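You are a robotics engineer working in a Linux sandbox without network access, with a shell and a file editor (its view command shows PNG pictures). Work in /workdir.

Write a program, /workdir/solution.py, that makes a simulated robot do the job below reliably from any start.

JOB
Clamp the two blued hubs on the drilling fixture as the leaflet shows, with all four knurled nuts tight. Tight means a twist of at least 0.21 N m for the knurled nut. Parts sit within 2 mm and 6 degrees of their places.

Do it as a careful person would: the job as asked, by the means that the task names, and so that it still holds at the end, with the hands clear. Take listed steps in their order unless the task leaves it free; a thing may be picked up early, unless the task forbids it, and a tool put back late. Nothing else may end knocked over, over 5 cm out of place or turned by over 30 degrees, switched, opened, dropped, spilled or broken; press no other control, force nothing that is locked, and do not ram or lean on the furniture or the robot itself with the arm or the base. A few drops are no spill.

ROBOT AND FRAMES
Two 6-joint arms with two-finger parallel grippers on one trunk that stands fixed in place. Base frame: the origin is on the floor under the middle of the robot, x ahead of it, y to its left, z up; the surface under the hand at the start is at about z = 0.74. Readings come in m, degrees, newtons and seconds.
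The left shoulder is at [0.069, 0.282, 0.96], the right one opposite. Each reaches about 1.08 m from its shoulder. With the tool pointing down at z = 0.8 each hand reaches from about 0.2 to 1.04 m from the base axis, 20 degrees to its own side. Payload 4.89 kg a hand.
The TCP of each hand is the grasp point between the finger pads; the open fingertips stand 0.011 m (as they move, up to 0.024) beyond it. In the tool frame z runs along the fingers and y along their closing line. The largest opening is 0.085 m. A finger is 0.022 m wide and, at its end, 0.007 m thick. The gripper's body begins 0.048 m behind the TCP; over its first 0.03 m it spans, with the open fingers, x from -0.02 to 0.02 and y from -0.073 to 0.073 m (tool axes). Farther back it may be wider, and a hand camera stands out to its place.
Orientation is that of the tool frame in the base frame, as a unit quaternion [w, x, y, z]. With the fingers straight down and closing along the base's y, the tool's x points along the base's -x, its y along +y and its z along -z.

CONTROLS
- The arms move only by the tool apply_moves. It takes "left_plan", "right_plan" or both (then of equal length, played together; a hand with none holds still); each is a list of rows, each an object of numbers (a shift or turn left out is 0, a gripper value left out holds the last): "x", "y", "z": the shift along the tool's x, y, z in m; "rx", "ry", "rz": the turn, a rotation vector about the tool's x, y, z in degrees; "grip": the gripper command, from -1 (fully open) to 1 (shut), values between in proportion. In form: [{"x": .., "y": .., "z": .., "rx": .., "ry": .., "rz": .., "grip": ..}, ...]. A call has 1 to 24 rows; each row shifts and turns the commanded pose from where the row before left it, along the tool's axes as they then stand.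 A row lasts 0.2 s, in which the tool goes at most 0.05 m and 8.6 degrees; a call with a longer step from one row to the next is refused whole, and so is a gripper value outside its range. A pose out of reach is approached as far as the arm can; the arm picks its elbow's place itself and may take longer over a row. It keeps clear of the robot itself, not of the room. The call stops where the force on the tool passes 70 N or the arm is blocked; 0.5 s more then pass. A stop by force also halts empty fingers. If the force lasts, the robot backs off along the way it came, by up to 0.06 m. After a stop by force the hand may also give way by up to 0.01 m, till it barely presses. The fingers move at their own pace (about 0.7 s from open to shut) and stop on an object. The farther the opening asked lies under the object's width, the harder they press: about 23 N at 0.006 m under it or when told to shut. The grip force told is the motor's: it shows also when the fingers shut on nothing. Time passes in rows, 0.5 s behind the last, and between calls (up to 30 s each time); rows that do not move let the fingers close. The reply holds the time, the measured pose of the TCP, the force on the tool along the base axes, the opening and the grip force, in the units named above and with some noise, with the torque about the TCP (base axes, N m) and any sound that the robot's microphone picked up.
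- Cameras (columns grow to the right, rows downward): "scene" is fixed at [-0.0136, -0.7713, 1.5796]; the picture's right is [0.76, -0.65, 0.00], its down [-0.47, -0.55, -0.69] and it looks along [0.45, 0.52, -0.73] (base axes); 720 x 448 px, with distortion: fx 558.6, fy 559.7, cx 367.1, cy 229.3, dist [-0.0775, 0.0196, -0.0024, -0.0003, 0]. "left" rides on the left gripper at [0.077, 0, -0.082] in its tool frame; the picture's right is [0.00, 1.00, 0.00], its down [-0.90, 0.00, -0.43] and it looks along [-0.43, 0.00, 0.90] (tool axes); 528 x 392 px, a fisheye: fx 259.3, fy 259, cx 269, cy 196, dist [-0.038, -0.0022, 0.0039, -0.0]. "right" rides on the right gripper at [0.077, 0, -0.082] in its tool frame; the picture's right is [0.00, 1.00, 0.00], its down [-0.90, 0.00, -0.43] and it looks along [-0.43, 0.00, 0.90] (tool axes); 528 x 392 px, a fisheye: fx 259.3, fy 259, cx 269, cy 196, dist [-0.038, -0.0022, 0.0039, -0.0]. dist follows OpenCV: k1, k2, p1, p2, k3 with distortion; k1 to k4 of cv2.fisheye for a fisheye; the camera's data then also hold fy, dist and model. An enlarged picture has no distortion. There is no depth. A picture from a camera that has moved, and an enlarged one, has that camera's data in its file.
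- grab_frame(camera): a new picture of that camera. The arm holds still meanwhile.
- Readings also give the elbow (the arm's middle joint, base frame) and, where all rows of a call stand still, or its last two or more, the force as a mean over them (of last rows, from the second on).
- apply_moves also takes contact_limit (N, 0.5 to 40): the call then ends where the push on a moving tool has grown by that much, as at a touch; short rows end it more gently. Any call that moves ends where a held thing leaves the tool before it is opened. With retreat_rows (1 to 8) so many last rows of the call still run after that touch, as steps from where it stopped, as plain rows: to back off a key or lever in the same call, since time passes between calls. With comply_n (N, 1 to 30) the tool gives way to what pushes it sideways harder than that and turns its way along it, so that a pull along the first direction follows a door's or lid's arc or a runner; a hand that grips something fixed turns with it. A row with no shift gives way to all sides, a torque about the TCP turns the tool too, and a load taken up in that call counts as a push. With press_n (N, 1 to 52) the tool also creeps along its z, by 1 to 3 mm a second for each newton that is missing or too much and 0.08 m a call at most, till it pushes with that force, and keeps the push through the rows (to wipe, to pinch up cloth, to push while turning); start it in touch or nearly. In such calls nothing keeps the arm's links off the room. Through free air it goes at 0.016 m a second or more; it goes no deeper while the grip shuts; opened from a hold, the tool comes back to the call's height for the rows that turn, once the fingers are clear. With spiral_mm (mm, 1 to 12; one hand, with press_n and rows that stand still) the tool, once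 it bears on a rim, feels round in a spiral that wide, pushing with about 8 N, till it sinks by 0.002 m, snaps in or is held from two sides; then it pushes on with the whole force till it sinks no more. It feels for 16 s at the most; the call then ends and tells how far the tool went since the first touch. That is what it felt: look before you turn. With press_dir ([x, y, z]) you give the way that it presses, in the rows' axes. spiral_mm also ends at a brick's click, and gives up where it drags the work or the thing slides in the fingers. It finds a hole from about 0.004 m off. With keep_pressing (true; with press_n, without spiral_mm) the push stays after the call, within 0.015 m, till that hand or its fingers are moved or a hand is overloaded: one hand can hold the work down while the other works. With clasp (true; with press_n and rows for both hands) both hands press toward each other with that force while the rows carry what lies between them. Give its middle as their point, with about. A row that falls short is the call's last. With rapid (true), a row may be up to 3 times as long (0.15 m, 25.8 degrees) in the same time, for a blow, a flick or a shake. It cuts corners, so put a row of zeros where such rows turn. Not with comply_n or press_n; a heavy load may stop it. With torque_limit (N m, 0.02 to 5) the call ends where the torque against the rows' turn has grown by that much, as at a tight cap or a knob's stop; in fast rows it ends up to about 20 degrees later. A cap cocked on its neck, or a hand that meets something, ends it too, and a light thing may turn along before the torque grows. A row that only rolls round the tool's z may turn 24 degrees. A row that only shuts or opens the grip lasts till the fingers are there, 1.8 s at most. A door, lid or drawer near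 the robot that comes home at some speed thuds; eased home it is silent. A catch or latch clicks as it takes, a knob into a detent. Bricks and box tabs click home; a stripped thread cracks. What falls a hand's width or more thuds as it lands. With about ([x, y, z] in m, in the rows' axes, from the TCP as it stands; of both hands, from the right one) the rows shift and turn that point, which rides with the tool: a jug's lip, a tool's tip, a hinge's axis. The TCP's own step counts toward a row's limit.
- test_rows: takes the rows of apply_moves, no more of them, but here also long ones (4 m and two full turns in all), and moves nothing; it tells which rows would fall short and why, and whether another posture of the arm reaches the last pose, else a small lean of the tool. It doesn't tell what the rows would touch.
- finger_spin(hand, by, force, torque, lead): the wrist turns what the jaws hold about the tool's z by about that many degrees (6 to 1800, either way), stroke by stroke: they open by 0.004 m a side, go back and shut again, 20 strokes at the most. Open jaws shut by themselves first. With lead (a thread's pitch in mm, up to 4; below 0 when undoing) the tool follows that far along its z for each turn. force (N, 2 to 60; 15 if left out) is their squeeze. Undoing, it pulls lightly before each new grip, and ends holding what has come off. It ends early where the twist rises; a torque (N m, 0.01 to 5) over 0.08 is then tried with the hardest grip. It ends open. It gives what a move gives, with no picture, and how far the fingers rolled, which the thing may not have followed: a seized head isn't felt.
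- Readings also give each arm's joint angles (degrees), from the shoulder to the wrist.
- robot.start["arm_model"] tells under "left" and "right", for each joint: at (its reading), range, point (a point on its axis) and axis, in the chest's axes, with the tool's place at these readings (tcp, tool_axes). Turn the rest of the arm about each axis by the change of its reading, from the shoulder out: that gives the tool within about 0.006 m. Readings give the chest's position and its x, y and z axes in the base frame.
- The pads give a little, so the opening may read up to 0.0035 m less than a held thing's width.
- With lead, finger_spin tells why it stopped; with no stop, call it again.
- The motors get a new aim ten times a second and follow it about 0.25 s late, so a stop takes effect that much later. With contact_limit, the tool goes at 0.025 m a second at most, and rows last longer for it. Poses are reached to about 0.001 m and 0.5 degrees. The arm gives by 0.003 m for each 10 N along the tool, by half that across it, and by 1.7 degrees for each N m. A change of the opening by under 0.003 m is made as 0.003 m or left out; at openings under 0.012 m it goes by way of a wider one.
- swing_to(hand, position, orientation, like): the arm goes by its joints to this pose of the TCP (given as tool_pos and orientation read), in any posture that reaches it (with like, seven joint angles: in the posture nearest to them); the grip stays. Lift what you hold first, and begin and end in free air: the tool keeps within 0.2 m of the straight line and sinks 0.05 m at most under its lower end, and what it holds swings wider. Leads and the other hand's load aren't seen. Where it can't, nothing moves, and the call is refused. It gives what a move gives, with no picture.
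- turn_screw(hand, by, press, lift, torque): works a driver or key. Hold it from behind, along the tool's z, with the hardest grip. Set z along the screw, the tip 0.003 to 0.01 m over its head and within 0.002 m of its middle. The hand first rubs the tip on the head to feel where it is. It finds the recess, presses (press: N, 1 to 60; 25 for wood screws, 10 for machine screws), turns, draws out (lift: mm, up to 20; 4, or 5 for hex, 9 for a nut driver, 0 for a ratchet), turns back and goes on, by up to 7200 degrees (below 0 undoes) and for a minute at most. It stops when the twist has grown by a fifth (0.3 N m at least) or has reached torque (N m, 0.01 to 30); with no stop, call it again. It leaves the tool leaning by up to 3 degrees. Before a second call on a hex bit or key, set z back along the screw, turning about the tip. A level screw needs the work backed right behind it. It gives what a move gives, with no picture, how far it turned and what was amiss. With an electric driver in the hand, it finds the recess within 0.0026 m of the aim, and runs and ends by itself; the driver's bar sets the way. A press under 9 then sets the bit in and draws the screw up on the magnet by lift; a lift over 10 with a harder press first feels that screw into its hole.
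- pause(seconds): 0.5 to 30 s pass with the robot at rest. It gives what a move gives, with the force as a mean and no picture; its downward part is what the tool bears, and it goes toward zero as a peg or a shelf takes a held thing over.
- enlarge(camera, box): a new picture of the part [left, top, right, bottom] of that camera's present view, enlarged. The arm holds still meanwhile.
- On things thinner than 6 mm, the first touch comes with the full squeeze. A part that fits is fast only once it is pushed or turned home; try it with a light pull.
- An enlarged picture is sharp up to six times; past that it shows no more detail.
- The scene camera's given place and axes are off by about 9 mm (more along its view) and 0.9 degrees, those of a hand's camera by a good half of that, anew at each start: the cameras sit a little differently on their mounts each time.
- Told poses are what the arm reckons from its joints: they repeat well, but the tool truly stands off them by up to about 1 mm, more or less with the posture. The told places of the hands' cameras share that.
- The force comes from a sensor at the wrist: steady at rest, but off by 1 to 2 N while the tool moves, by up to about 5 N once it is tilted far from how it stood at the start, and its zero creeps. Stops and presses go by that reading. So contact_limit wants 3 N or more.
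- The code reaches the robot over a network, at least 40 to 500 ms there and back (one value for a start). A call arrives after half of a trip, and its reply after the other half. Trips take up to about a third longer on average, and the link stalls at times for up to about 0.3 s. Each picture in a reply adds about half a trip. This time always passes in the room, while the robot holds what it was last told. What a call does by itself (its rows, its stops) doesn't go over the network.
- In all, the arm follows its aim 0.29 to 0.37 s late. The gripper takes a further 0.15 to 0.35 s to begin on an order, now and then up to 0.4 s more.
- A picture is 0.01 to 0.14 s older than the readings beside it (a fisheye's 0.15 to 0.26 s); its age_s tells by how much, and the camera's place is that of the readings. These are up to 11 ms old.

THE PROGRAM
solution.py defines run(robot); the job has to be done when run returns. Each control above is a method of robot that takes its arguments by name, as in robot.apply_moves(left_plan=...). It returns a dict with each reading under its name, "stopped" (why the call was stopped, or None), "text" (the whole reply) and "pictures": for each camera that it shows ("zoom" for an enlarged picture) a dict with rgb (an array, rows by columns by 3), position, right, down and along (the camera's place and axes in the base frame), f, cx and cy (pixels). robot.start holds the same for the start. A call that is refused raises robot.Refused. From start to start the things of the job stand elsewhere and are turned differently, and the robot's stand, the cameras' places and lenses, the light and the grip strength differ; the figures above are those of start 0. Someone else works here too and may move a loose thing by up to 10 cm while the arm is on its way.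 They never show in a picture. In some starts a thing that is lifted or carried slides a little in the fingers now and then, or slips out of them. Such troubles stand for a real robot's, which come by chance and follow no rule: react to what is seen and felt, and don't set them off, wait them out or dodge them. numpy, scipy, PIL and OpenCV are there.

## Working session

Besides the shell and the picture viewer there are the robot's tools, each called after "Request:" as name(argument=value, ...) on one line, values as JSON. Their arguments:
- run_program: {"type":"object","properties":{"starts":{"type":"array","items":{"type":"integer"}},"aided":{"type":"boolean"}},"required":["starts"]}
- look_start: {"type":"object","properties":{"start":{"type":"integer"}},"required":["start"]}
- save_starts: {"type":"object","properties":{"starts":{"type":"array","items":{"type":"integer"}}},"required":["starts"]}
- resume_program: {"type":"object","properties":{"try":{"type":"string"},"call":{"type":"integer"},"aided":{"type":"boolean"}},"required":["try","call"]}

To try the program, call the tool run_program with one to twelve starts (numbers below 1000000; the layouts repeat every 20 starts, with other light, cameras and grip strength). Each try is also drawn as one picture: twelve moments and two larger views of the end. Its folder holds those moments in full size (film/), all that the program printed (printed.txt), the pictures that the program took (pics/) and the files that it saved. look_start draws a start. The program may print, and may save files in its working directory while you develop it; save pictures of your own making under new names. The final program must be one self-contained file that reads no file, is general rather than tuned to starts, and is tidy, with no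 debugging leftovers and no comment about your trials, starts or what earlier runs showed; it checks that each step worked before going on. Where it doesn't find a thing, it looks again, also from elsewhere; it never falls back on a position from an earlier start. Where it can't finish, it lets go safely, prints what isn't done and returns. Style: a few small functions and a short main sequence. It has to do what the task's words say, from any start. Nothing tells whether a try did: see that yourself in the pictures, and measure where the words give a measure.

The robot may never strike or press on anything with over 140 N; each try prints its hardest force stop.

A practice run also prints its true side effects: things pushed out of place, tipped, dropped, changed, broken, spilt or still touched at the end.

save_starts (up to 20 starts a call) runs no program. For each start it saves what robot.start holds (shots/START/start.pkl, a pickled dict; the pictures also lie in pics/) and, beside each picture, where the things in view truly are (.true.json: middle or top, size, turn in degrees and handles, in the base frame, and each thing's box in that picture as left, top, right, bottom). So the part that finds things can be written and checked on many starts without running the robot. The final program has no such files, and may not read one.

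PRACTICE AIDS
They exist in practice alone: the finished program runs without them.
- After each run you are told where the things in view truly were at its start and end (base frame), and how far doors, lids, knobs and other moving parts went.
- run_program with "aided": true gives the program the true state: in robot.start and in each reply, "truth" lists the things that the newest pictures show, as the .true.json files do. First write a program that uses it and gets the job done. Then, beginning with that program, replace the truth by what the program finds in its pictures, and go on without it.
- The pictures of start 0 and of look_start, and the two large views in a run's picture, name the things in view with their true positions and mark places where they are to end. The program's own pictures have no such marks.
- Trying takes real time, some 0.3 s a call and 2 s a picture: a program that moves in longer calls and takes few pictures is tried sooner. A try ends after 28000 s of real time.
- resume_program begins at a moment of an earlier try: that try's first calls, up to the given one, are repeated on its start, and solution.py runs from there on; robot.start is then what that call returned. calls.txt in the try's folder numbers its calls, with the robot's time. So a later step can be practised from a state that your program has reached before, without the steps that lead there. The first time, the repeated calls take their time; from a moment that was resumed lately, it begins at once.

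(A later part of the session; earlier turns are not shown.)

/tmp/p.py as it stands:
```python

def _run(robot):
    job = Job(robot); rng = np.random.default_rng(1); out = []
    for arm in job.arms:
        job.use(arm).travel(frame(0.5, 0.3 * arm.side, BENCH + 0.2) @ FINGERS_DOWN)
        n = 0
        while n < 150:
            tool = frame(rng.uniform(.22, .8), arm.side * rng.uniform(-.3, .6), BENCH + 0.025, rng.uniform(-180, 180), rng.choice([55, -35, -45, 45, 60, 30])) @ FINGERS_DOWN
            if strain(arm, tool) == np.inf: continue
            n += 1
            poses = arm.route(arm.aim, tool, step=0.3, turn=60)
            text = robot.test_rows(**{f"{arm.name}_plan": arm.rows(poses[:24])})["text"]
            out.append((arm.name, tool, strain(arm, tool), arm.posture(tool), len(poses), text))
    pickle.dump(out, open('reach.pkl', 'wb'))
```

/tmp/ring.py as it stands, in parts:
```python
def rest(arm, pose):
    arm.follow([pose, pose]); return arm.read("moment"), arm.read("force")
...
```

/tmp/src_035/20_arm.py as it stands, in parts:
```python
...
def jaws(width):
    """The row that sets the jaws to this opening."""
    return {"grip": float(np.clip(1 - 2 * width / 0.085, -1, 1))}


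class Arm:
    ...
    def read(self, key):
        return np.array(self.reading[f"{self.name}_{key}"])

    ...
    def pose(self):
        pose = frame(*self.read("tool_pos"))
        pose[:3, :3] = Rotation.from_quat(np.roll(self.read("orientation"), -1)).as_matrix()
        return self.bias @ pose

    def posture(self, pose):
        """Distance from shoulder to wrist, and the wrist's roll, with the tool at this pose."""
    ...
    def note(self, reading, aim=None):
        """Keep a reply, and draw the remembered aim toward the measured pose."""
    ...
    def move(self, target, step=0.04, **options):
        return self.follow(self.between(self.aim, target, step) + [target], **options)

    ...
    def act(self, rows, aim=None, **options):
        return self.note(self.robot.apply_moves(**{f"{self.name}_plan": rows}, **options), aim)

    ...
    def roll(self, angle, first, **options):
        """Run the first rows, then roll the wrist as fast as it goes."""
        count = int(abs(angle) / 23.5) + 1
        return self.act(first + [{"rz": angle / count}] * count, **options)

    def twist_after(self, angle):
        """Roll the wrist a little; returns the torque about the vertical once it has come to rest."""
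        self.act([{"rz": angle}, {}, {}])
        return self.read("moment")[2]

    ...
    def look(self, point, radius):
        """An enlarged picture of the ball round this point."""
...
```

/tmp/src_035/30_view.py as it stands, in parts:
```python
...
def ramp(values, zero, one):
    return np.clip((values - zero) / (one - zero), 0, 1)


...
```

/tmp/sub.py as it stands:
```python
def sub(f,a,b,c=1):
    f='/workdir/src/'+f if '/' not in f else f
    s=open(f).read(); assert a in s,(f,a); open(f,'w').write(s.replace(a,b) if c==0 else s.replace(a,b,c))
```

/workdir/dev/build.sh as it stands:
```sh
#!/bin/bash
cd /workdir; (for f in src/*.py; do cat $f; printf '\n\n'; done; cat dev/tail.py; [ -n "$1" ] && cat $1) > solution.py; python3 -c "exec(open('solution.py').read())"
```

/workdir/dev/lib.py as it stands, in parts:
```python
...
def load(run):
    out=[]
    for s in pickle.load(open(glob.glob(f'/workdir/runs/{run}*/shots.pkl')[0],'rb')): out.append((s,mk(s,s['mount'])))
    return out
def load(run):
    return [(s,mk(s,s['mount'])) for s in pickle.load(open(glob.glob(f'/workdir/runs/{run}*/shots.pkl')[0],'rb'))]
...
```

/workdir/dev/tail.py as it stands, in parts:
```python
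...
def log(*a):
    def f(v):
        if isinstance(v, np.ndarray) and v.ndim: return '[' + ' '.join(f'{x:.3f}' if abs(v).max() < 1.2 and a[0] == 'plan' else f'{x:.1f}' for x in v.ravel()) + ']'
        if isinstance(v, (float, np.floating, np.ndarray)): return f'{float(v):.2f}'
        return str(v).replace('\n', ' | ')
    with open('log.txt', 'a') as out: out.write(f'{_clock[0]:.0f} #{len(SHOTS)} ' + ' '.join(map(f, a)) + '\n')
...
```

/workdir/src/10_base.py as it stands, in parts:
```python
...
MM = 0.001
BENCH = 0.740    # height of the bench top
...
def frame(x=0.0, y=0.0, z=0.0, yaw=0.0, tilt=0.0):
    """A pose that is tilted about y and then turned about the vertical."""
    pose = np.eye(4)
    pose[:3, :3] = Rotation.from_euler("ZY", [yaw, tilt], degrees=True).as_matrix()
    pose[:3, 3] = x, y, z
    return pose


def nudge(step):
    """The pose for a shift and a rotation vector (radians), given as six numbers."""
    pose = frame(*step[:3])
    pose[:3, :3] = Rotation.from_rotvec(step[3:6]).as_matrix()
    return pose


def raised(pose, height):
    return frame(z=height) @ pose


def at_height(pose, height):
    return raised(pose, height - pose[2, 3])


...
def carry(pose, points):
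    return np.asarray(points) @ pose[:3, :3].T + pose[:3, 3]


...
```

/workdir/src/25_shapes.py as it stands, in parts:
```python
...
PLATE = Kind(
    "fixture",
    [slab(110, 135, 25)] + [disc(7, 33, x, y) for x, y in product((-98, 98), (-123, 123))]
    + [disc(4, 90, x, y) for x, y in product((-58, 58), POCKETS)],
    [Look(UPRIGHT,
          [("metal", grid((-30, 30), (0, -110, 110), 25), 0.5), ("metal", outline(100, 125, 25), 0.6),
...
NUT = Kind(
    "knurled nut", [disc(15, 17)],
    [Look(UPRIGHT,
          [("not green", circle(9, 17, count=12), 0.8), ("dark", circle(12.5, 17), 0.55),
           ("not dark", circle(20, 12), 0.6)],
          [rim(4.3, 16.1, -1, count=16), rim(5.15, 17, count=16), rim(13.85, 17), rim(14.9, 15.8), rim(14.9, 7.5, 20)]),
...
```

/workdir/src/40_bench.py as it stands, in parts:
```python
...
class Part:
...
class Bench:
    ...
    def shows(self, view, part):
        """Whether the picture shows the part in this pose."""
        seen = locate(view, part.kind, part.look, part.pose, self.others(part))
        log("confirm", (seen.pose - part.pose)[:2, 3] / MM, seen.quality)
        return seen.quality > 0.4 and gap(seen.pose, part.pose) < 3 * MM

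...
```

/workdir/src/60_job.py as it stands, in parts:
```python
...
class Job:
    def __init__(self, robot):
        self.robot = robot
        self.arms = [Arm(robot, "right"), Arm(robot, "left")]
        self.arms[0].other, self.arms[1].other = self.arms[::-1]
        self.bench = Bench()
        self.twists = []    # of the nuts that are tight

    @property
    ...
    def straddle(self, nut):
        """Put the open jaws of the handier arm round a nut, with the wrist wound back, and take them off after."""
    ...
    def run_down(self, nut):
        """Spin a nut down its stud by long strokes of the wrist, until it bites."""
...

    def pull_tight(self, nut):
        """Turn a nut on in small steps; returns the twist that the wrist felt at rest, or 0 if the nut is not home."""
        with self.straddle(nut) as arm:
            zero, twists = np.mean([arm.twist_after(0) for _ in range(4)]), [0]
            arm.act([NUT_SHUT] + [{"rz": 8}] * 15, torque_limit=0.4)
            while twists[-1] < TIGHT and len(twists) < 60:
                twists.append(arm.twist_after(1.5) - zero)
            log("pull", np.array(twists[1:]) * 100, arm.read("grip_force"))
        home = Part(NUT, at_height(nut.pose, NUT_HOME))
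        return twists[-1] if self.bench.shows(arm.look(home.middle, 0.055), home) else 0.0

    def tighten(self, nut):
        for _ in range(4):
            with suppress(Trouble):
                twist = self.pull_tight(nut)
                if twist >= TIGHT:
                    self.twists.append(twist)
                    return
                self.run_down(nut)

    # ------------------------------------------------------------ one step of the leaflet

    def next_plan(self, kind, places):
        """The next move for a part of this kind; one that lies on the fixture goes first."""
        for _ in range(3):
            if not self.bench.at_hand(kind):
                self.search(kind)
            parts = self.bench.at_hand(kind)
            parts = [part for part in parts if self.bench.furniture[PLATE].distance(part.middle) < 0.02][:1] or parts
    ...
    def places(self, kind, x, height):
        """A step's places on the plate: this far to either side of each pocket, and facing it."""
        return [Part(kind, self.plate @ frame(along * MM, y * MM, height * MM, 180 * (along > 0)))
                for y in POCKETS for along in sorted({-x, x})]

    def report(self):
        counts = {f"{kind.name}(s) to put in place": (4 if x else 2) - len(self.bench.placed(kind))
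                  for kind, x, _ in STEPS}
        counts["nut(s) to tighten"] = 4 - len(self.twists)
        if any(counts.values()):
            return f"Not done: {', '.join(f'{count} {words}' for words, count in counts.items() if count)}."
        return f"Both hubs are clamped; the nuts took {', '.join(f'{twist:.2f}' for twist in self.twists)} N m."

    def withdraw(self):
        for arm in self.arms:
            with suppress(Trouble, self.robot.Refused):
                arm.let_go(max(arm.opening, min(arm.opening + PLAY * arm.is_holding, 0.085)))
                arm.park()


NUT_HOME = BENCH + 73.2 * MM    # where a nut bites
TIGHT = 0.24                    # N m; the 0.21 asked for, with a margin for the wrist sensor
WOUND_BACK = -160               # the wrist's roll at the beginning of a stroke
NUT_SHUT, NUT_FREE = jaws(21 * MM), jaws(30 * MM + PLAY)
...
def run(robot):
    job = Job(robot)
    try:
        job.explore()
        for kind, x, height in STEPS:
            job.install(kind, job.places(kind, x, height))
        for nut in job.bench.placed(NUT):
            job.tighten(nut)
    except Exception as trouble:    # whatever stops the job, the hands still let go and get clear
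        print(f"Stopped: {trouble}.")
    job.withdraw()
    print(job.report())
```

```bash
cd /workdir; python3 - <<'E'
import pickle
s=pickle.load(open('shots/0/start.pkl','rb'))
open('/tmp/res.py','w').write('''
ARM_MODEL=%r
class Wrapped:
    def __init__(s,robot):
        s.r=robot
        pics={n:robot.grab_frame(camera=n)['pictures'][n] for n in ('left','right')}
        s.start=dict(robot.pause(seconds=.5)); s.start['pictures']=pics; s.start['arm_model']=ARM_MODEL
    def __getattr__(s,k): return getattr(s.r,k)
def setup(robot,x,y):
    job=Job(Wrapped(robot)); job.bench.furniture[PLATE]=Part(PLATE,frame(x,y,BENCH))
    for a in job.arms: a.fence=frame(x+.2,y,BENCH)
    return job, job.places(NUT,58,73.2)
def roll_of(arm): return arm.read('joint angles')[-1]
def saw(arm,tag,shut=NUT_SHUT,n=40,step=1.0):
    zero=np.mean([arm.twist_after(0) for _ in range(3)]); r0=arm.posture(arm.pose)[1]
    arm.act([shut]); T=[];G=[];F=[]
    for k in range(n):
        T.append(arm.twist_after(step)-zero); G.append(arm.read('grip_force')); F.append(arm.read('force'))
    log(tag,arm.name,'from',r0,'to',arm.posture(arm.pose)[1],'G',np.mean(G),'F',np.mean(F,0),' '.join(str(int(round(t*100))) for t in T))
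    arm.act([NUT_FREE])
''' % {n:{'point':[list(map(float,s['arm_model'][n]['point'][0]))]} for n in ('left','right')})
E
cat /tmp/res.py > /tmp/p.py; cat >> /tmp/p.py <<'E'
def _run(robot):
    job,nuts=setup(robot,.4452,-.150)
    with job.straddle(nuts[2]) as arm:
        home=arm.aim
        def back(): arm.act([NUT_FREE]); arm.roll(WOUND_BACK-arm.posture(arm.aim)[1]+1e-3,[]); arm.move(home)
        saw(arm,'first',n=60); back()
        saw(arm,'again'); back()
        saw(arm,'shut',shut={'grip':1}); back()
        for _ in range(2): arm.roll(320,[NUT_SHUT]); back()
        saw(arm,'after fast'); back()
        for step in (2,8,23):
            out=[]
            for lim in (.22,.25,.28,.31,.35,.4):
                arm.act([NUT_SHUT,{}]); m=arm.read('moment')[2]
                st=arm.act([{'rz':step}]*min(24,int(150/step)),torque_limit=lim); out.append((lim,round(float(m),2),bool(st),round(float(arm.posture(arm.aim)[1]-WOUND_BACK)))); back()
            log('limits',step,out)
        saw(arm,'after limits'); back()
        arm.move(raised(home,-6*MM)); saw(arm,'deep'); back()
        arm.move(raised(home,5*MM)); saw(arm,'high'); back()
        r=robot.finger_spin(hand=arm.name,by=200,force=60,torque=.3); arm.note(r); log('spin',r['stopped'],r['fingers rolled']); back()
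        saw(arm,'after spin'); back()
    both=job.arms; job.arms=[arm.other]
    with job.straddle(nuts[2]) as arm: saw(arm,'other arm')
E
dev/build.sh /tmp/p.py; sed -n '545,549p' runs/036_start140/calls.txt
```

```text
545 1090.7 s apply_moves
546 1092.1 s apply_moves
547 1092.2 s enlarge
548 1097.9 s apply_moves
549 1099.2 s apply_moves
```

Request:
resume_program(try="036_start140", call=547)

```text
start 140: the program ran to its end; ended at 1994 s after 570 calls; force stops 0; side effects: none; picture: runs/037_start140/film.png
truly, at the start (base frame, m): nest ring middle [0.317, 0.082, 0.756], turned -56.0 degrees; blued hub middle [0.406, -0.437, 0.776], turned -52.0 degrees; nest ring middle [0.345, 0.214, 0.756], turned -92.0 degrees; blued hub middle [0.575, -0.505, 0.776], turned -22.0 degrees; heel post middle [0.566, -0.058, 0.765], turned 69.0 degrees; strap clamp middle [0.293, -0.249, 0.746], turned -87.0 degrees; thick washer middle [0.48, 0.228, 0.768], turned -82.0 degrees; heel post middle [0.32, -0.116, 0.765], turned -83.0 degrees; strap clamp middle [0.58, -0.267, 0.746], turned -173.0 degrees; thick washer middle [0.487, 0.179, 0.768], turned -82.0 degrees; heel post middle [0.455, 0.025, 0.765], turned -13.0 degrees; strap clamp middle [0.446, -0.352, 0.746], turned -97.0 degrees; thick washer middle [0.494, 0.129, 0.768], turned -82.0 degrees; heel post middle [0.59, 0.025, 0.765], turned -20.0 degrees; strap clamp middle [0.47, -0.606, 0.746], turned 155.0 degrees; thick washer middle [0.501, 0.08, 0.768], turned -82.0 degrees
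truly, at the end (base frame, m): nest ring middle [0.445, -0.085, 0.769], turned -72.0 degrees; blued hub middle [0.445, -0.085, 0.795], turned 9.0 degrees; nest ring middle [0.446, -0.215, 0.769], turned -135.0 degrees; blued hub middle [0.445, -0.215, 0.795], turned 30.0 degrees; heel post middle [0.532, -0.085, 0.779], turned 70.0 degrees; strap clamp middle [0.385, -0.085, 0.802], turned 87.0 degrees; thick washer middle [0.502, -0.085, 0.81], turned -75.0 degrees; heel post middle [0.358, -0.085, 0.779], turned -114.0 degrees; strap clamp middle [0.385, -0.215, 0.802], turned 90.0 degrees; thick washer middle [0.502, -0.215, 0.81], turned -90.0 degrees; heel post middle [0.358, -0.215, 0.779], turned -14.0 degrees; strap clamp middle [0.505, -0.085, 0.802], turned -90.0 degrees; thick washer middle [0.387, -0.084, 0.81], turned -113.0 degrees; heel post middle [0.532, -0.215, 0.779], turned -20.0 degrees; strap clamp middle [0.505, -0.215, 0.802], turned -90.0 degrees; thick washer middle [0.387, -0.215, 0.81], turned -113.0 degrees
```

```bash
cd /workdir; cut -d' ' -f3- runs/037_start140/log.txt | cut -c1-330
```

```text
first left from -160.09 to -100.40 G 18.14 F [-0.1 -0.2 -1.7] -2 0 8 10 16 22 19 17 23 18 20 19 17 17 15 16 16 16 14 15 14 11 13 11 11 8 8 7 4 6 4 2 1 -2 -2 5 10 15 18 19 21 20 20 19 20 15 19 17 16 16 14 15 14 14 12 11 9 8 7 6
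again left from -160.06 to -119.93 G 18.91 F [-0.0 -0.0 -1.5] 8 5 5 -2 0 -1 0 7 9 14 17 18 19 24 22 22 19 19 21 18 19 19 17 15 15 15 14 14 5 8 4 6 1 1 -1 0 2 -2 -6 -3
shut left from -159.82 to -119.76 G 24.84 F [0.6 0.5 -1.1] 7 7 3 1 -3 -5 0 -8 -7 5 7 6 7 20 13 20 9 22 12 14 15 12 12 16 7 5 9 8 7 7 8 -1 2 -2 -3 2 0 -12 -6 -2
after fast left from -160.18 to -119.95 G 19.03 F [0.1 -0.0 -0.2] 15 16 15 11 13 11 10 9 8 7 4 5 0 1 -1 12 13 16 17 18 22 20 19 17 20 24 17 21 17 20 15 19 16 18 17 16 16 13 14 13
limits 2 [(0.22, 0.02, True, 24), (0.25, 0.01, False, 48), (0.28, 0.01, True, 26), (0.31, 0.03, False, 48), (0.35, 0.03, False, 48), (0.4, 0.02, False, 48)]
limits 8 [(0.22, 0.05, True, 33), (0.25, 0.03, True, 122), (0.28, 0.01, False, 144), (0.31, 0.0, False, 144), (0.35, 0.23, False, 144), (0.4, 0.02, False, 144)]
limits 23 [(0.22, 0.0, True, 2), (0.25, -0.01, False, 138), (0.28, 0.01, False, 138), (0.31, 0.02, False, 138), (0.35, 0.01, False, 138), (0.4, 0.02, False, 138)]
after limits left from -160.20 to -120.50 G 20.28 F [-0.2 -0.3 -2.2] 15 21 25 22 23 22 19 16 18 16 18 18 13 18 14 15 12 13 11 10 5 4 1 -1 -1 -1 -4 -2 -1 3 -1 13 14 13 23 21 19 22 23 19
deep left from -159.86 to -120.13 G 20.02 F [0.2 -0.1 -0.0] 7 10 11 17 20 23 25 22 23 23 22 21 18 19 17 17 15 14 13 10 11 5 6 6 1 2 5 3 1 -4 3 6 8 12 17 21 22 26 22 20
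high left from -160.09 to -120.32 G 18.29 F [0.3 0.0 -0.7] -1 -1 4 6 12 16 12 17 21 21 21 22 17 17 16 15 15 16 16 14 14 13 10 9 11 9 7 7 4 5 2 1 -2 -2 5 7 12 16 19 19
spin the twist at the wrist rose to the torque asked for 8.00
after spin left from -160.19 to -120.20 G 18.58 F [-0.1 -0.0 -0.5] -2 -3 -2 -2 4 9 12 16 20 21 23 19 19 20 18 19 15 18 17 15 16 14 15 12 13 10 8 9 7 5 5 3 3 2 1 -1 2 10 15 17
other arm right from -159.98 to -120.17 G 18.28 F [0.0 -0.3 0.2] 17 15 15 16 14 14 10 12 9 10 8 9 7 6 2 4 4 0 2 0 8 12 16 20 21 23 20 22 19 19 20 18 17 16 15 14 12 11 11 11
real 1066.84 cpu 2.08 MB 102.28 (-1, -1) (-1, -1)
```

```bash
cd /workdir; cat /tmp/res.py > /tmp/p.py; cat >> /tmp/p.py <<'E'
def _run(robot):
    job,nuts=setup(robot,.4452,-.150)
    with job.straddle(nuts[2]) as arm:
        home=arm.aim
        def back(): arm.act([NUT_FREE]); arm.roll(WOUND_BACK-arm.posture(arm.aim)[1]+1e-3,[]); arm.move(home)
        for w in (24,21,18,15,12,8,4,0):
            zero=np.mean([arm.twist_after(0) for _ in range(2)])
            arm.act([jaws(w*MM)]); T=[];G=[];W=[]
            for k in range(20):
                T.append(arm.twist_after(1.5)-zero); G.append(arm.read('grip_force')); W.append(arm.opening/MM)
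            log(w,'G',np.mean(G),np.std(G),'W',min(W),max(W),'mean',np.mean(T),' '.join(str(int(round(t*100))) for t in T))
            back()
E
dev/build.sh /tmp/p.py
```

```text
(no output)
```

Request:
resume_program(try="036_start140", call=547)

```text
start 140: the program ran to its end; ended at 1398 s after 217 calls; force stops 0; side effects: none; picture: runs/038_start140/film.png
truly, at the start (base frame, m): nest ring middle [0.317, 0.082, 0.756], turned -56.0 degrees; blued hub middle [0.406, -0.437, 0.776], turned -52.0 degrees; nest ring middle [0.345, 0.214, 0.756], turned -92.0 degrees; blued hub middle [0.575, -0.505, 0.776], turned -22.0 degrees; heel post middle [0.566, -0.058, 0.765], turned 69.0 degrees; strap clamp middle [0.293, -0.249, 0.746], turned -87.0 degrees; thick washer middle [0.48, 0.228, 0.768], turned -82.0 degrees; heel post middle [0.32, -0.116, 0.765], turned -83.0 degrees; strap clamp middle [0.58, -0.267, 0.746], turned -173.0 degrees; thick washer middle [0.487, 0.179, 0.768], turned -82.0 degrees; heel post middle [0.455, 0.025, 0.765], turned -13.0 degrees; strap clamp middle [0.446, -0.352, 0.746], turned -97.0 degrees; thick washer middle [0.494, 0.129, 0.768], turned -82.0 degrees; heel post middle [0.59, 0.025, 0.765], turned -20.0 degrees; strap clamp middle [0.47, -0.606, 0.746], turned 155.0 degrees; thick washer middle [0.501, 0.08, 0.768], turned -82.0 degrees
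truly, at the end (base frame, m): nest ring middle [0.445, -0.085, 0.769], turned -72.0 degrees; blued hub middle [0.445, -0.085, 0.795], turned 9.0 degrees; nest ring middle [0.446, -0.215, 0.769], turned -135.0 degrees; blued hub middle [0.445, -0.215, 0.795], turned 30.0 degrees; heel post middle [0.532, -0.085, 0.779], turned 70.0 degrees; strap clamp middle [0.385, -0.085, 0.802], turned 87.0 degrees; thick washer middle [0.502, -0.085, 0.81], turned -75.0 degrees; heel post middle [0.358, -0.085, 0.779], turned -114.0 degrees; strap clamp middle [0.385, -0.215, 0.802], turned 90.0 degrees; thick washer middle [0.502, -0.215, 0.81], turned -90.0 degrees; heel post middle [0.358, -0.215, 0.779], turned -14.0 degrees; strap clamp middle [0.505, -0.085, 0.802], turned -90.0 degrees; thick washer middle [0.387, -0.084, 0.81], turned -106.0 degrees; heel post middle [0.532, -0.215, 0.779], turned -20.0 degrees; strap clamp middle [0.505, -0.215, 0.802], turned -90.0 degrees; thick washer middle [0.387, -0.215, 0.81], turned -113.0 degrees
```

```bash
cd /workdir; cut -d' ' -f3- runs/038_start140/log.txt | cut -c1-330
```

```text
24 G 19.24 0.71 W 28.30 29.30 mean 0.12 -2 4 12 15 18 18 22 20 18 14 14 14 15 12 12 12 6 6 4 2
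21 G 19.58 0.76 W 28.30 29.30 mean 0.13 2 -1 5 10 16 22 20 19 18 20 17 18 16 13 14 14 11 10 9 7
18 G 23.71 0.66 W 28.30 29.30 mean 0.15 -2 -2 0 8 12 16 22 24 24 22 22 20 22 20 22 20 16 16 14 12
15 G 24.93 0.27 W 28.30 29.30 mean 0.12 4 8 6 -3 -4 -7 13 19 22 25 29 33 10 20 15 14 13 6 16 10
12 G 24.74 0.29 W 28.30 29.30 mean 0.11 6 3 6 0 2 -12 -6 6 8 12 16 20 20 20 18 20 20 20 20 18
8 G 24.90 0.33 W 28.30 29.30 mean 0.14 15 15 11 10 10 9 6 4 -1 4 12 20 21 21 22 22 22 23 19 18
4 G 24.71 0.35 W 28.30 29.30 mean 0.13 18 18 16 16 12 18 16 12 8 6 6 6 -2 -2 12 16 18 22 22 20
0 G 24.81 0.26 W 28.30 29.30 mean 0.15 24 20 18 20 22 16 20 16 16 14 12 8 8 4 2 3 10 16 22 24
real 365.98 cpu 0.87 MB 102.21 (-1, -1) (-1, -1)
```

```bash
cd /workdir; cat /tmp/res.py > /tmp/p.py; cat >> /tmp/p.py <<'E'
def trace_(arm,tag,step,n,zero):
    T=[];W=[]
    for k in range(n):
        T.append(arm.twist_after(step)-zero); W.append(arm.opening/MM)
    log(tag,step,' '.join(str(int(round(t*100)))+("'" if w>28.5 else '')+("'" if w>29 else '') for t,w in zip(T,W)))
def _run(robot):
    job,nuts=setup(robot,.4452,-.150)
    with job.straddle(nuts[2]) as arm:
        arm.roll(200,[]); zero=np.mean([arm.twist_after(0) for _ in range(3)])
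        arm.act([jaws(15*MM)])
        trace_(arm,'undo',-4,45,zero)
        arm.act([NUT_FREE]); arm.act([jaws(15*MM)])
        trace_(arm,'on',4,25,zero)
        trace_(arm,'on',3,65,zero)
E
dev/build.sh /tmp/p.py
```

```text
(no output)
```

Request:
resume_program(try="036_start140", call=547)

```text
start 140: the program ran to its end; ended at 1306 s after 151 calls; force stops 0; side effects: none; picture: runs/039_start140/film.png
truly, at the start (base frame, m): nest ring middle [0.317, 0.082, 0.756], turned -56.0 degrees; blued hub middle [0.406, -0.437, 0.776], turned -52.0 degrees; nest ring middle [0.345, 0.214, 0.756], turned -92.0 degrees; blued hub middle [0.575, -0.505, 0.776], turned -22.0 degrees; heel post middle [0.566, -0.058, 0.765], turned 69.0 degrees; strap clamp middle [0.293, -0.249, 0.746], turned -87.0 degrees; thick washer middle [0.48, 0.228, 0.768], turned -82.0 degrees; heel post middle [0.32, -0.116, 0.765], turned -83.0 degrees; strap clamp middle [0.58, -0.267, 0.746], turned -173.0 degrees; thick washer middle [0.487, 0.179, 0.768], turned -82.0 degrees; heel post middle [0.455, 0.025, 0.765], turned -13.0 degrees; strap clamp middle [0.446, -0.352, 0.746], turned -97.0 degrees; thick washer middle [0.494, 0.129, 0.768], turned -82.0 degrees; heel post middle [0.59, 0.025, 0.765], turned -20.0 degrees; strap clamp middle [0.47, -0.606, 0.746], turned 155.0 degrees; thick washer middle [0.501, 0.08, 0.768], turned -82.0 degrees
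truly, at the end (base frame, m): nest ring middle [0.445, -0.085, 0.769], turned -72.0 degrees; blued hub middle [0.445, -0.085, 0.795], turned 9.0 degrees; nest ring middle [0.446, -0.215, 0.769], turned -135.0 degrees; blued hub middle [0.445, -0.215, 0.795], turned 30.0 degrees; heel post middle [0.532, -0.085, 0.779], turned 69.0 degrees; strap clamp middle [0.385, -0.085, 0.802], turned 88.0 degrees; thick washer middle [0.503, -0.085, 0.81], turned -75.0 degrees; heel post middle [0.358, -0.085, 0.779], turned -114.0 degrees; strap clamp middle [0.385, -0.215, 0.802], turned 90.0 degrees; thick washer middle [0.502, -0.215, 0.81], turned -90.0 degrees; heel post middle [0.358, -0.215, 0.779], turned -14.0 degrees; strap clamp middle [0.504, -0.085, 0.802], turned -90.0 degrees; thick washer middle [0.387, -0.084, 0.81], turned -97.0 degrees; heel post middle [0.532, -0.215, 0.779], turned -20.0 degrees; strap clamp middle [0.505, -0.215, 0.802], turned -90.0 degrees; thick washer middle [0.387, -0.215, 0.81], turned -113.0 degrees
```

```bash
cd /workdir; cut -d' ' -f3- runs/039_start140/log.txt | cut -c1-430; for d in runs/033*; do echo $(basename $d) $(grep pull $d/log.txt | sed -e 's/.*\[//' -e 's/\]//' | awk '{printf "%d:%d(%d) ",NF-1,$(NF-1),$NF}'); done
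```

```text
undo -4 -12'' -7'' 1' -10 -21' -10' -15'' -14'' -11'' -6'' -2' -6 -15 -11 -11 -16 -9 -11 -10 -7 -7 -12 -9 -6 -5 -5 -6 -6 -3 -4 -5 -4 -4 -3 -4 -5 -3 -1 -2 0 2 -3 -2 -3 -3
on 4 -1 3 1 -1 1 1 2 0 0 2 1 2 1 3 1 3 3 4 5 4 5 6 9 9 9
on 3 7 11 10 9 12 12 18 14 16 25 20' 18' 17'' 14'' 13'' 10'' 4'' 1' 4 16 20 22' 19'' 16'' 15'' 14'' 9'' 4'' -3' 6 18 30' 21' 19'' 20'' 17'' 12'' 10'' 4' -3' 11 20 20' 21' 18'' 15'' 14'' 11'' 7'' 3' 5 15 23 21' 20'' 20'' 18'' 15'' 10'' 8'' -3' 8 17 22' 20'
real 274.85 cpu 0.69 MB 102.50 (-1, -1) (-1, -1)
033_start120 1:24(30) 2:24(30) 1:25(30) 9:25(31)
033_start121 1:31(31) 3:26(31) 2:24(29) 1:28(28)
033_start122 59:19(21) 21:24(20) 37:24(19) 40:24(22) 59:10(18) 46:25(18)
033_start123 2:33(38) 2:26(37) 3:26(38) 3:24(35)
033_start124 1:32(37) 1:28(36) 1:31(38) 3:24(36)
033_start125 1:32(33) 2:24(32) 1:31(33) 2:24(32)
033_start126 15:24(23) 3:29(22) 10:28(23) 20:24(21)
033_start127 6:28(35) 1:28(37) 2:30(34) 1:24(34)
033_start128
033_start129 3:24(39) 2:25(40) 6:24(40) 2:27(43)
033_start130 1:30(30) 3:26(28) 1:32(29) 4:26(29)
033_start131 2:26(41) 2:31(41) 6:25(39) 2:26(42)
```

```bash
cd /workdir; cat /tmp/res.py > /tmp/p.py; cat >> /tmp/p.py <<'E'
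def _run(robot):
    job,nuts=setup(robot,.4452,-.150)
    axis=nuts[2].pose[:3,3]
    with job.straddle(nuts[2]) as arm:
        arm.roll(100,[]); home=arm.aim; mid=frame(*(axis+[0,0,.012]))
        def variant(tag,pre,post):
            start=mid@pre@inv(mid)@home if pre is not None else home
            arm.move(start); zero=np.mean([arm.twist_after(0) for _ in range(2)])
            arm.act([NUT_SHUT])
            if post: arm.act([post,{},{}])
            T=[];G=[];F=[];W=[]
            for k in range(22):
                p=arm.pose; ab=carry(inv(p),mid[:3,3]); r=-p[2,:3]*3
                arm.act([dict(rx=float(r[0]),ry=float(r[1]),rz=float(r[2])),{},{}],about=[float(c) for c in ab])
                f=arm.read('force'); T.append(arm.read('moment')[2]-zero+np.cross(arm.pose[:3,3]-axis,f)[2]); G.append(arm.read('grip_force')); F.append(f@arm.pose[:3,:3]); W.append(arm.opening/MM)
            log(tag,'G',np.mean(G),'F',F[0],F[-1],'W',min(W),max(W),'mean',np.mean(T),' '.join(str(int(round(t*100))) for t in T))
            arm.act([NUT_FREE]); arm.move(home)
        X,Y=home[:3,0],home[:3,1]
        variant('base',None,None)
        variant('y+3',None,{'y':.003})
        variant('y+6',None,{'y':.006})
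        variant('x+6',nudge(np.r_[X*.006,0,0,0]),None)
        variant('x+10',nudge(np.r_[X*.010,0,0,0]),None)
        variant('tilt x 4',nudge(np.r_[0,0,0,X*.07]),None)
        variant('lean 15',nudge(np.r_[0,0,0,Y*.26]),None)
        variant('push z',None,{'z':.003})
E
dev/build.sh /tmp/p.py
```

```text
(no output)
```

Request:
resume_program(try="036_start140", call=547)

```text
start 140: the program ran to its end; ended at 1440 s after 237 calls; force stops 0; side effects: none; picture: runs/040_start140/film.png
truly, at the start (base frame, m): nest ring middle [0.317, 0.082, 0.756], turned -56.0 degrees; blued hub middle [0.406, -0.437, 0.776], turned -52.0 degrees; nest ring middle [0.345, 0.214, 0.756], turned -92.0 degrees; blued hub middle [0.575, -0.505, 0.776], turned -22.0 degrees; heel post middle [0.566, -0.058, 0.765], turned 69.0 degrees; strap clamp middle [0.293, -0.249, 0.746], turned -87.0 degrees; thick washer middle [0.48, 0.228, 0.768], turned -82.0 degrees; heel post middle [0.32, -0.116, 0.765], turned -83.0 degrees; strap clamp middle [0.58, -0.267, 0.746], turned -173.0 degrees; thick washer middle [0.487, 0.179, 0.768], turned -82.0 degrees; heel post middle [0.455, 0.025, 0.765], turned -13.0 degrees; strap clamp middle [0.446, -0.352, 0.746], turned -97.0 degrees; thick washer middle [0.494, 0.129, 0.768], turned -82.0 degrees; heel post middle [0.59, 0.025, 0.765], turned -20.0 degrees; strap clamp middle [0.47, -0.606, 0.746], turned 155.0 degrees; thick washer middle [0.501, 0.08, 0.768], turned -82.0 degrees
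truly, at the end (base frame, m): nest ring middle [0.445, -0.085, 0.769], turned -72.0 degrees; blued hub middle [0.445, -0.085, 0.795], turned 9.0 degrees; nest ring middle [0.446, -0.215, 0.769], turned -135.0 degrees; blued hub middle [0.445, -0.215, 0.795], turned 30.0 degrees; heel post middle [0.532, -0.085, 0.779], turned 70.0 degrees; strap clamp middle [0.385, -0.085, 0.802], turned 88.0 degrees; thick washer middle [0.502, -0.085, 0.81], turned -75.0 degrees; heel post middle [0.358, -0.085, 0.779], turned -114.0 degrees; strap clamp middle [0.385, -0.215, 0.802], turned 90.0 degrees; thick washer middle [0.502, -0.215, 0.81], turned -90.0 degrees; heel post middle [0.358, -0.215, 0.779], turned -14.0 degrees; strap clamp middle [0.505, -0.085, 0.802], turned -90.0 degrees; thick washer middle [0.387, -0.084, 0.81], turned -105.0 degrees; heel post middle [0.532, -0.215, 0.779], turned -20.0 degrees; strap clamp middle [0.505, -0.215, 0.802], turned -90.0 degrees; thick washer middle [0.387, -0.215, 0.81], turned -113.0 degrees
```

```bash
cd /workdir; cut -d' ' -f3- runs/040_start140/log.txt | cut -c1-330
```

```text
base G 18.29 F [0.3 0.1 0.0] [-0.3 0.1 0.1] W 28.30 29.30 mean 0.11 17 16 13 10 9 3 -3 9 20 19 18 17 13 12 7 4 2 0 20 17 16 13
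y+3 G 20.03 F [-2.8 -10.0 0.3] [-1.9 -5.2 0.4] W 28.30 29.30 mean 0.10 18 17 16 12 10 3 3 -3 11 21 18 15 15 13 10 6 2 -5 -5 19 19 16
y+6 G 20.49 F [-3.6 -18.8 0.4] [-3.8 -13.7 -1.4] W 28.30 29.30 mean 0.13 21 18 17 15 13 8 2 3 3 15 24 21 18 16 12 12 7 4 0 16 24 21
x+6 G 20.50 F [-0.3 0.5 0.3] [0.8 0.8 -0.1] W 28.30 29.30 mean 0.12 23 20 18 18 14 11 7 5 -1 7 15 20 18 18 15 13 6 3 0 -7 18 14
x+10 G 19.31 F [-0.1 1.8 -0.3] [11.9 -9.8 0.4] W 26.00 29.30 mean 0.12 7 8 15 16 14 2 7 17 21 19 22 8 16 11 14 -1 8 11 15 19 18 3
tilt x 4 G 19.45 F [0.5 -0.3 0.2] [-0.4 -0.0 0.2] W 28.90 29.60 mean 0.08 0 4 15 14 15 12 13 10 4 2 -1 3 13 18 15 14 13 10 6 5 -1 -3
lean 15 G 18.91 F [-0.3 -1.1 0.1] [1.8 -0.3 3.4] W 28.30 29.30 mean 0.15 5 1 20 19 20 18 15 15 14 9 10 0 13 23 27 23 21 23 18 19 17 6
push z G 18.31 F [0.5 0.9 -3.8] [-0.3 -0.6 0.1] W 28.30 29.30 mean 0.12 6 2 4 15 20 17 15 18 16 8 7 4 0 13 19 18 19 14 12 12 10 5
real 413.83 cpu 0.96 MB 102.22 (-1, -1) (-1, -1)
```

```bash
cd /workdir; grep calibrated runs/033_start131/log.txt | head -1 | cut -c1-60; grep enlarge runs/033_start131/calls.txt | tail -4; grep -c . runs/033_start131/calls.txt
```

```text
34 #9 calibrated [695.4 0.6] 0.02 0.05 [-0.9 1.6 -3.2] [96.2
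516 1014.2 s enlarge
529 1033.9 s enlarge
546 1057.6 s enlarge
559 1076.3 s enlarge
562
```

```bash
cd /workdir; cat /tmp/res.py > /tmp/p.py; cat >> /tmp/p.py <<'E'
def trace_(arm,tag,step,n,zero,until=9):
    T=[];W=[]
    for k in range(n):
        T.append(arm.twist_after(step)-zero); W.append(arm.opening/MM)
        if T[-1]>=until: break
    log(tag,step,'roll',arm.posture(arm.pose)[1],'G',arm.read('grip_force'),' '.join(str(int(round(t*100)))+("'" if w>28.5 else '')+("'" if w>29 else '') for t,w in zip(T,W)))
def _run(robot):
    job,nuts=setup(robot,.6954,.0003)
    for nut,creep in ((nuts[0],0),(nuts[2],1)):
      with job.straddle(nut) as arm:
        arm.roll(300,[]); zero=np.mean([arm.twist_after(0) for _ in range(3)])
        arm.act([NUT_SHUT])
        trace_(arm,'undo',-8,25,zero)
        arm.act([NUT_FREE]); arm.roll(-90,[]); arm.act([NUT_SHUT])
        trace_(arm,'on',8,25,zero,until=.05)
        if creep:
            trace_(arm,'on',3,40,zero,until=.17)
            T=[]; r0=arm.posture(arm.pose)[1]
            for k in range(40):
                t=arm.read('moment')[2]-zero
                arm.act([{'rz':float(np.clip((.19-t)*25,0,2))}]+[{}]*14); T.append(arm.read('moment')[2]-zero)
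            log('held; advance',arm.posture(arm.pose)[1]-r0,' '.join(str(int(round(t*100))) for t in T))
        trace_(arm,'on',3,35 if creep else 50,zero,until=.45)
E
dev/build.sh /tmp/p.py
```

```text
(no output)
```

Request:
resume_program(try="033_start131", call=516)

```text
start 131: the program ran to its end; ended at 1402 s after 201 calls; force stops 0; side effects: none; picture: runs/041_start131/film.png
truly, at the start (base frame, m): nest ring middle [0.575, 0.448, 0.756], turned -29.0 degrees; blued hub middle [0.837, -0.326, 0.776], turned 4.0 degrees; nest ring middle [0.88, 0.329, 0.756], turned -71.0 degrees; blued hub middle [0.663, -0.234, 0.776], turned -8.0 degrees; heel post middle [0.8, 0.448, 0.765], turned 29.0 degrees; strap clamp middle [0.525, -0.175, 0.746], turned 120.0 degrees; thick washer middle [0.742, 0.375, 0.768], turned -90.0 degrees; heel post middle [0.677, 0.199, 0.765], turned 99.0 degrees; strap clamp middle [0.641, -0.41, 0.746], turned 43.0 degrees; thick washer middle [0.742, 0.325, 0.768], turned -90.0 degrees; heel post middle [0.705, 0.145, 0.765], turned -162.0 degrees; strap clamp middle [0.568, -0.269, 0.746], turned 62.0 degrees; thick washer middle [0.742, 0.275, 0.768], turned -90.0 degrees; heel post middle [0.572, 0.005, 0.765], turned 19.0 degrees; strap clamp middle [0.804, -0.176, 0.746], turned -175.0 degrees; thick washer middle [0.742, 0.225, 0.768], turned -90.0 degrees
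truly, at the end (base frame, m): blued hub middle [0.695, 0.065, 0.795], turned 34.0 degrees; nest ring middle [0.695, -0.065, 0.769], turned -110.0 degrees; blued hub middle [0.695, -0.065, 0.795], turned 7.0 degrees; heel post middle [0.782, -0.065, 0.779], turned -1.0 degrees; strap clamp middle [0.635, 0.065, 0.802], turned 88.0 degrees; thick washer middle [0.753, 0.065, 0.81], turned -128.0 degrees; heel post middle [0.608, -0.065, 0.779], turned 84.0 degrees; strap clamp middle [0.635, -0.065, 0.802], turned 90.0 degrees; thick washer middle [0.637, -0.065, 0.81], turned -142.0 degrees; heel post middle [0.782, 0.066, 0.779], turned -132.0 degrees; strap clamp middle [0.755, 0.065, 0.802], turned -90.0 degrees; thick washer middle [0.753, -0.064, 0.81], turned -143.0 degrees; heel post middle [0.608, 0.066, 0.779], turned 18.0 degrees; strap clamp middle [0.755, -0.064, 0.802], turned -90.0 degrees; thick washer middle [0.638, 0.066, 0.81], turned -142.0 degrees; knurled nut middle [0.753, -0.065, 0.821], turned -72.0 degrees
```

```bash
cd /workdir; cut -d' ' -f3- runs/041_start131/log.txt | cut -c1-330
```

```text
undo -8 roll -59.92 G 41.40 -15 -9 -7 -5 -4 -4 -1 -2 -3 -4 -2 -2 -4 -3 -3 -3 -3 -2 -2 -3 -4 -1 -1 -2 -1
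on 8 roll -38.07 G 41.60 4 3 2 1 3 4 2 5 4 3 3 4 3 6
on 3 roll 72.15 G 43.10 4 4 4 0 2 4 3 4 5 4 4 4 4 6 4 5 5 5 6 9 8 10 9 10 14 15 19 21 20 25 24 26 33 34 41' 44' 49'
undo -8 roll -59.93 G 38.20 -4' -9 -16 -9 -6 -6 -4 -4 -5 -3 -2 -2 -1 -3 -3 -1 -2 -2 -2 -2 -3 -1 1 -2 1
on 8 roll -30.06 G 41.60 1 3 3 3 4 4 3 3 4 3 4 4 3 4 8
on 3 roll 11.46 G 41.20 7 5 7 7 7 9 9 11 11 13 11 15 14 20
held; advance 51.31 9 10 8 10 11 8 8 12 9 8 8 7 10 10 11 10 11 12 11 14 11 13 12 17 17 12 19 13 21 16 20 17 18 18 16 19 17 24 25 19
on 3 roll 65.01 G 42.30 55'
real 492.69 cpu 1.18 MB 101.86 (-1, -1) (-1, -1)
```

```bash
cd /workdir; cat /tmp/res.py > /tmp/p.py; cat >> /tmp/p.py <<'E'
def _run(robot):
    job,nuts=setup(robot,.4452,-.150)
    def quick(arm,a): arm.act([{'rz':float(a)}]); return arm.read('moment')[2]
    for i,nut in enumerate(nuts):
      for rnd in range(2):
        with job.straddle(nut) as arm:
            z=[quick(arm,2) for _ in range(5)]; zero=np.mean(z)
            arm.act([NUT_SHUT]+[{"rz":8}]*15,torque_limit=0.4); T=[arm.read('moment')[2]-zero]; G=[]
            for k in range(45):
                T.append(quick(arm,np.clip(20*(.3-T[-1]),0,2))-zero); G.append(arm.read('grip_force'))
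            log(i,arm.name,np.array(z)*100,'G',np.mean(G),'top',np.sort(T)[::-1][:8]*100,' '.join(str(int(round(t*100))) for t in T) if rnd==0 and i<2 else '')
E
dev/build.sh /tmp/p.py
```

```text
(no output)
```

Request:
resume_program(try="036_start140", call=547)

```text
start 140: the program ran to its end; ended at 1647 s after 459 calls; force stops 0; side effects: none; picture: runs/042_start140/film.png
truly, at the start (base frame, m): nest ring middle [0.317, 0.082, 0.756], turned -56.0 degrees; blued hub middle [0.406, -0.437, 0.776], turned -52.0 degrees; nest ring middle [0.345, 0.214, 0.756], turned -92.0 degrees; blued hub middle [0.575, -0.505, 0.776], turned -22.0 degrees; heel post middle [0.566, -0.058, 0.765], turned 69.0 degrees; strap clamp middle [0.293, -0.249, 0.746], turned -87.0 degrees; thick washer middle [0.48, 0.228, 0.768], turned -82.0 degrees; heel post middle [0.32, -0.116, 0.765], turned -83.0 degrees; strap clamp middle [0.58, -0.267, 0.746], turned -173.0 degrees; thick washer middle [0.487, 0.179, 0.768], turned -82.0 degrees; heel post middle [0.455, 0.025, 0.765], turned -13.0 degrees; strap clamp middle [0.446, -0.352, 0.746], turned -97.0 degrees; thick washer middle [0.494, 0.129, 0.768], turned -82.0 degrees; heel post middle [0.59, 0.025, 0.765], turned -20.0 degrees; strap clamp middle [0.47, -0.606, 0.746], turned 155.0 degrees; thick washer middle [0.501, 0.08, 0.768], turned -82.0 degrees
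truly, at the end (base frame, m): nest ring middle [0.445, -0.085, 0.769], turned -72.0 degrees; blued hub middle [0.445, -0.085, 0.795], turned 9.0 degrees; nest ring middle [0.446, -0.215, 0.769], turned -135.0 degrees; blued hub middle [0.445, -0.215, 0.795], turned 30.0 degrees; heel post middle [0.532, -0.085, 0.779], turned 69.0 degrees; strap clamp middle [0.385, -0.085, 0.802], turned 88.0 degrees; thick washer middle [0.503, -0.084, 0.81], turned -81.0 degrees; heel post middle [0.358, -0.085, 0.779], turned -113.0 degrees; strap clamp middle [0.385, -0.215, 0.802], turned 89.0 degrees; thick washer middle [0.502, -0.215, 0.81], turned -97.0 degrees; heel post middle [0.358, -0.215, 0.779], turned -14.0 degrees; strap clamp middle [0.505, -0.085, 0.802], turned -91.0 degrees; thick washer middle [0.387, -0.084, 0.81], turned -97.0 degrees; heel post middle [0.532, -0.215, 0.779], turned -20.0 degrees; strap clamp middle [0.505, -0.215, 0.802], turned -91.0 degrees; thick washer middle [0.387, -0.215, 0.81], turned -123.0 degrees
```

```bash
cd /workdir; cut -d' ' -f3- runs/042_start140/log.txt | cut -c1-330
```

```text
0 left [2.0 0.0 0.0 0.0 -1.0] G 18.37 top [22.8 21.8 20.8 19.8 19.8 19.8 18.8 18.8] 3 3 -1 -1 11 16 20 17 19 16 14 15 15 14 11 10 6 5 2 -1 -3 12 20 22 19 21 17 16 16 14 11 7 9 7 6 4 -1 8 17 19 23 20 16 16 14 14
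0 left [1.0 0.0 1.0 0.0 2.0] G 19.20 top [23.2 21.2 21.2 21.2 19.2 19.2 19.2 19.2] 
1 left [0.0 1.0 1.0 0.0 1.0] G 19.71 top [26.4 24.4 23.4 23.4 22.4 22.4 21.4 21.4] 4 8 7 4 0 0 12 19 23 20 22 16 19 19 17 14 12 8 8 7 6 2 -2 9 15 22 24 26 20 19 19 16 16 12 13 13 7 8 5 5 -1 7 13 21 21 23
1 left [1.0 0.0 0.0 1.0 1.0] G 19.26 top [24.4 24.4 24.4 24.4 23.4 23.4 22.4 21.4] 
2 left [-1.0 1.0 1.0 0.0 1.0] G 19.78 top [27.6 27.6 27.6 25.6 25.6 24.6 24.6 23.6] 
2 left [2.0 1.0 2.0 1.0 2.0] G 20.34 top [27.4 25.4 24.4 24.4 23.4 23.4 23.4 22.4] 
3 left [1.0 2.0 1.0 1.0 1.0] G 20.06 top [25.8 25.8 25.8 25.8 24.8 24.8 24.8 24.8] 
3 left [2.0 2.0 2.0 2.0 2.0] G 18.78 top [28.0 27.0 26.0 24.0 24.0 23.0 22.0 22.0] 
real 639.15 cpu 1.24 MB 102.84 (-1, -1) (-1, -1)
```

```bash
cd /workdir; cat > /tmp/e7.py <<'E'
exec(open('/tmp/sub.py').read())
import re
f='src/60_job.py'
s=open(f).read()
a=s.index('    def pull_tight'); b=s.index('    # ------------------------------------------------------------ one step of the leaflet')
s=s[:a]+'''    def pull_tight(self, nut):
        """Keep a nut under twist while it beds in; returns the twists that the wrist felt, if the nut is home."""
        with self.straddle(nut) as arm:
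            zero = np.mean([arm.twist_after(0) for _ in range(4)])
            arm.act([NUT_SHUT] + [{"rz": 8}] * 15, torque_limit=0.4)
            twists = [arm.twist_after(0) - zero]
            for _ in range(45):
                twists.append(arm.twist_after(2 * ramp(twists[-1], 0.32, 0.22)) - zero)
            log("pull", np.array(twists) * 100, arm.read("grip_force"), arm.posture(arm.pose)[1])
        home = Part(NUT, at_height(nut.pose, NUT_HOME))
        return twists if self.bench.shows(arm.look(home.middle, 0.055), home) else []

    def tighten(self, nut):
        """Returns the twist that the nut bore in three readings; a weak grip slips on the knurl and takes more goes."""
        twists = [0.0] * 3
        for _ in range(5):
            with suppress(Trouble):
                twists = sorted(twists + self.pull_tight(nut))
                if twists[-3] >= TIGHT + 0.03:
                    break
                self.run_down(nut)
        return twists[-3]

'''+s[b:]
open(f,'w').write(s)
sub(f,'''        self.twists = []    # of the nuts that are tight
''','''        self.twists = []    # what each nut has borne
''')
sub(f,'''4 - len(self.twists)''','''4 - sum(twist >= TIGHT for twist in self.twists)''')
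sub(f,'''            job.tighten(nut)
''','''            job.twists.append(job.tighten(nut))
''')
sub(f,'''TIGHT = 0.24                    # N m; the 0.21 asked for, with a margin for the wrist sensor
''','''TIGHT = 0.21                    # N m
''')
sub(f,'''        if any(counts.values()):
            return f"Not done: {', '.join(f'{count} {words}' for words, count in counts.items() if count)}."
        return f"Both hubs are clamped; the nuts took {', '.join(f'{twist:.2f}' for twist in self.twists)} N m."
''','''        undone = ", ".join(f"{count} {words}" for words, count in counts.items() if count)
        print(f"Not done: {undone}." if undone else "Both hubs are clamped.")
        print("Twist on the nuts in N m:", ", ".join(f"{twist:.3f}" for twist in self.twists) or "none")
''')
sub(f,'''    print(job.report())''','''    job.report()''')
sub('src/20_arm.py','''        """Roll the wrist a little; returns the torque about the vertical once it has come to rest."""
        self.act([{"rz": angle}, {}, {}])
''','''        """Roll the wrist a little; returns the torque about the vertical as it comes to rest."""
        self.act([{"rz": float(angle)}])
''')
E
python3 /tmp/e7.py; cat /tmp/res.py > /tmp/p.py; cat >> /tmp/p.py <<'E'
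def _run(robot):
    job,nuts=setup(robot,.6954,.0003)
    job.bench.shows=lambda *a:True
    for nut in nuts: job.twists.append(job.tighten(nut))
    job.withdraw(); job.report()
E
dev/build.sh /tmp/p.py
```

```text
(no output)
```

Request:
resume_program(try="033_start131", call=516)

```text
start 131: the program ran to its end; ended at 1271 s after 234 calls; force stops 0; side effects: none; picture: runs/043_start131/film.png
truly, at the start (base frame, m): nest ring middle [0.575, 0.448, 0.756], turned -29.0 degrees; blued hub middle [0.837, -0.326, 0.776], turned 4.0 degrees; nest ring middle [0.88, 0.329, 0.756], turned -71.0 degrees; blued hub middle [0.663, -0.234, 0.776], turned -8.0 degrees; heel post middle [0.8, 0.448, 0.765], turned 29.0 degrees; strap clamp middle [0.525, -0.175, 0.746], turned 120.0 degrees; thick washer middle [0.742, 0.375, 0.768], turned -90.0 degrees; heel post middle [0.677, 0.199, 0.765], turned 99.0 degrees; strap clamp middle [0.641, -0.41, 0.746], turned 43.0 degrees; thick washer middle [0.742, 0.325, 0.768], turned -90.0 degrees; heel post middle [0.705, 0.145, 0.765], turned -162.0 degrees; strap clamp middle [0.568, -0.269, 0.746], turned 62.0 degrees; thick washer middle [0.742, 0.275, 0.768], turned -90.0 degrees; heel post middle [0.572, 0.005, 0.765], turned 19.0 degrees; strap clamp middle [0.804, -0.176, 0.746], turned -175.0 degrees; thick washer middle [0.742, 0.225, 0.768], turned -90.0 degrees
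truly, at the end (base frame, m): nest ring middle [0.695, 0.065, 0.769], turned -58.0 degrees; blued hub middle [0.695, 0.065, 0.795], turned 34.0 degrees; nest ring middle [0.695, -0.065, 0.769], turned -110.0 degrees; blued hub middle [0.695, -0.065, 0.795], turned 7.0 degrees; heel post middle [0.782, -0.065, 0.779], turned -2.0 degrees; strap clamp middle [0.635, 0.065, 0.802], turned 89.0 degrees; thick washer middle [0.753, 0.065, 0.81], turned -140.0 degrees; heel post middle [0.608, -0.065, 0.779], turned 84.0 degrees; strap clamp middle [0.635, -0.065, 0.802], turned 90.0 degrees; thick washer middle [0.637, -0.065, 0.81], turned -142.0 degrees; heel post middle [0.782, 0.065, 0.779], turned -133.0 degrees; strap clamp middle [0.755, 0.065, 0.802], turned -91.0 degrees; thick washer middle [0.752, -0.064, 0.81], turned -148.0 degrees; heel post middle [0.608, 0.066, 0.779], turned 18.0 degrees; strap clamp middle [0.756, -0.065, 0.802], turned -91.0 degrees; knurled nut middle [0.753, -0.065, 0.821], turned -97.0 degrees
Not done: 2 nest ring(s) to put in place, 2 hub(s) to put in place, 4 heel post(s) to put in place, 4 strap(s) to put in place, 4 washer(s) to put in place, 4 knurled nut(s) to put in place.
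Twist on the nuts in N m: 0.497, 0.315, 0.470, 0.472
```

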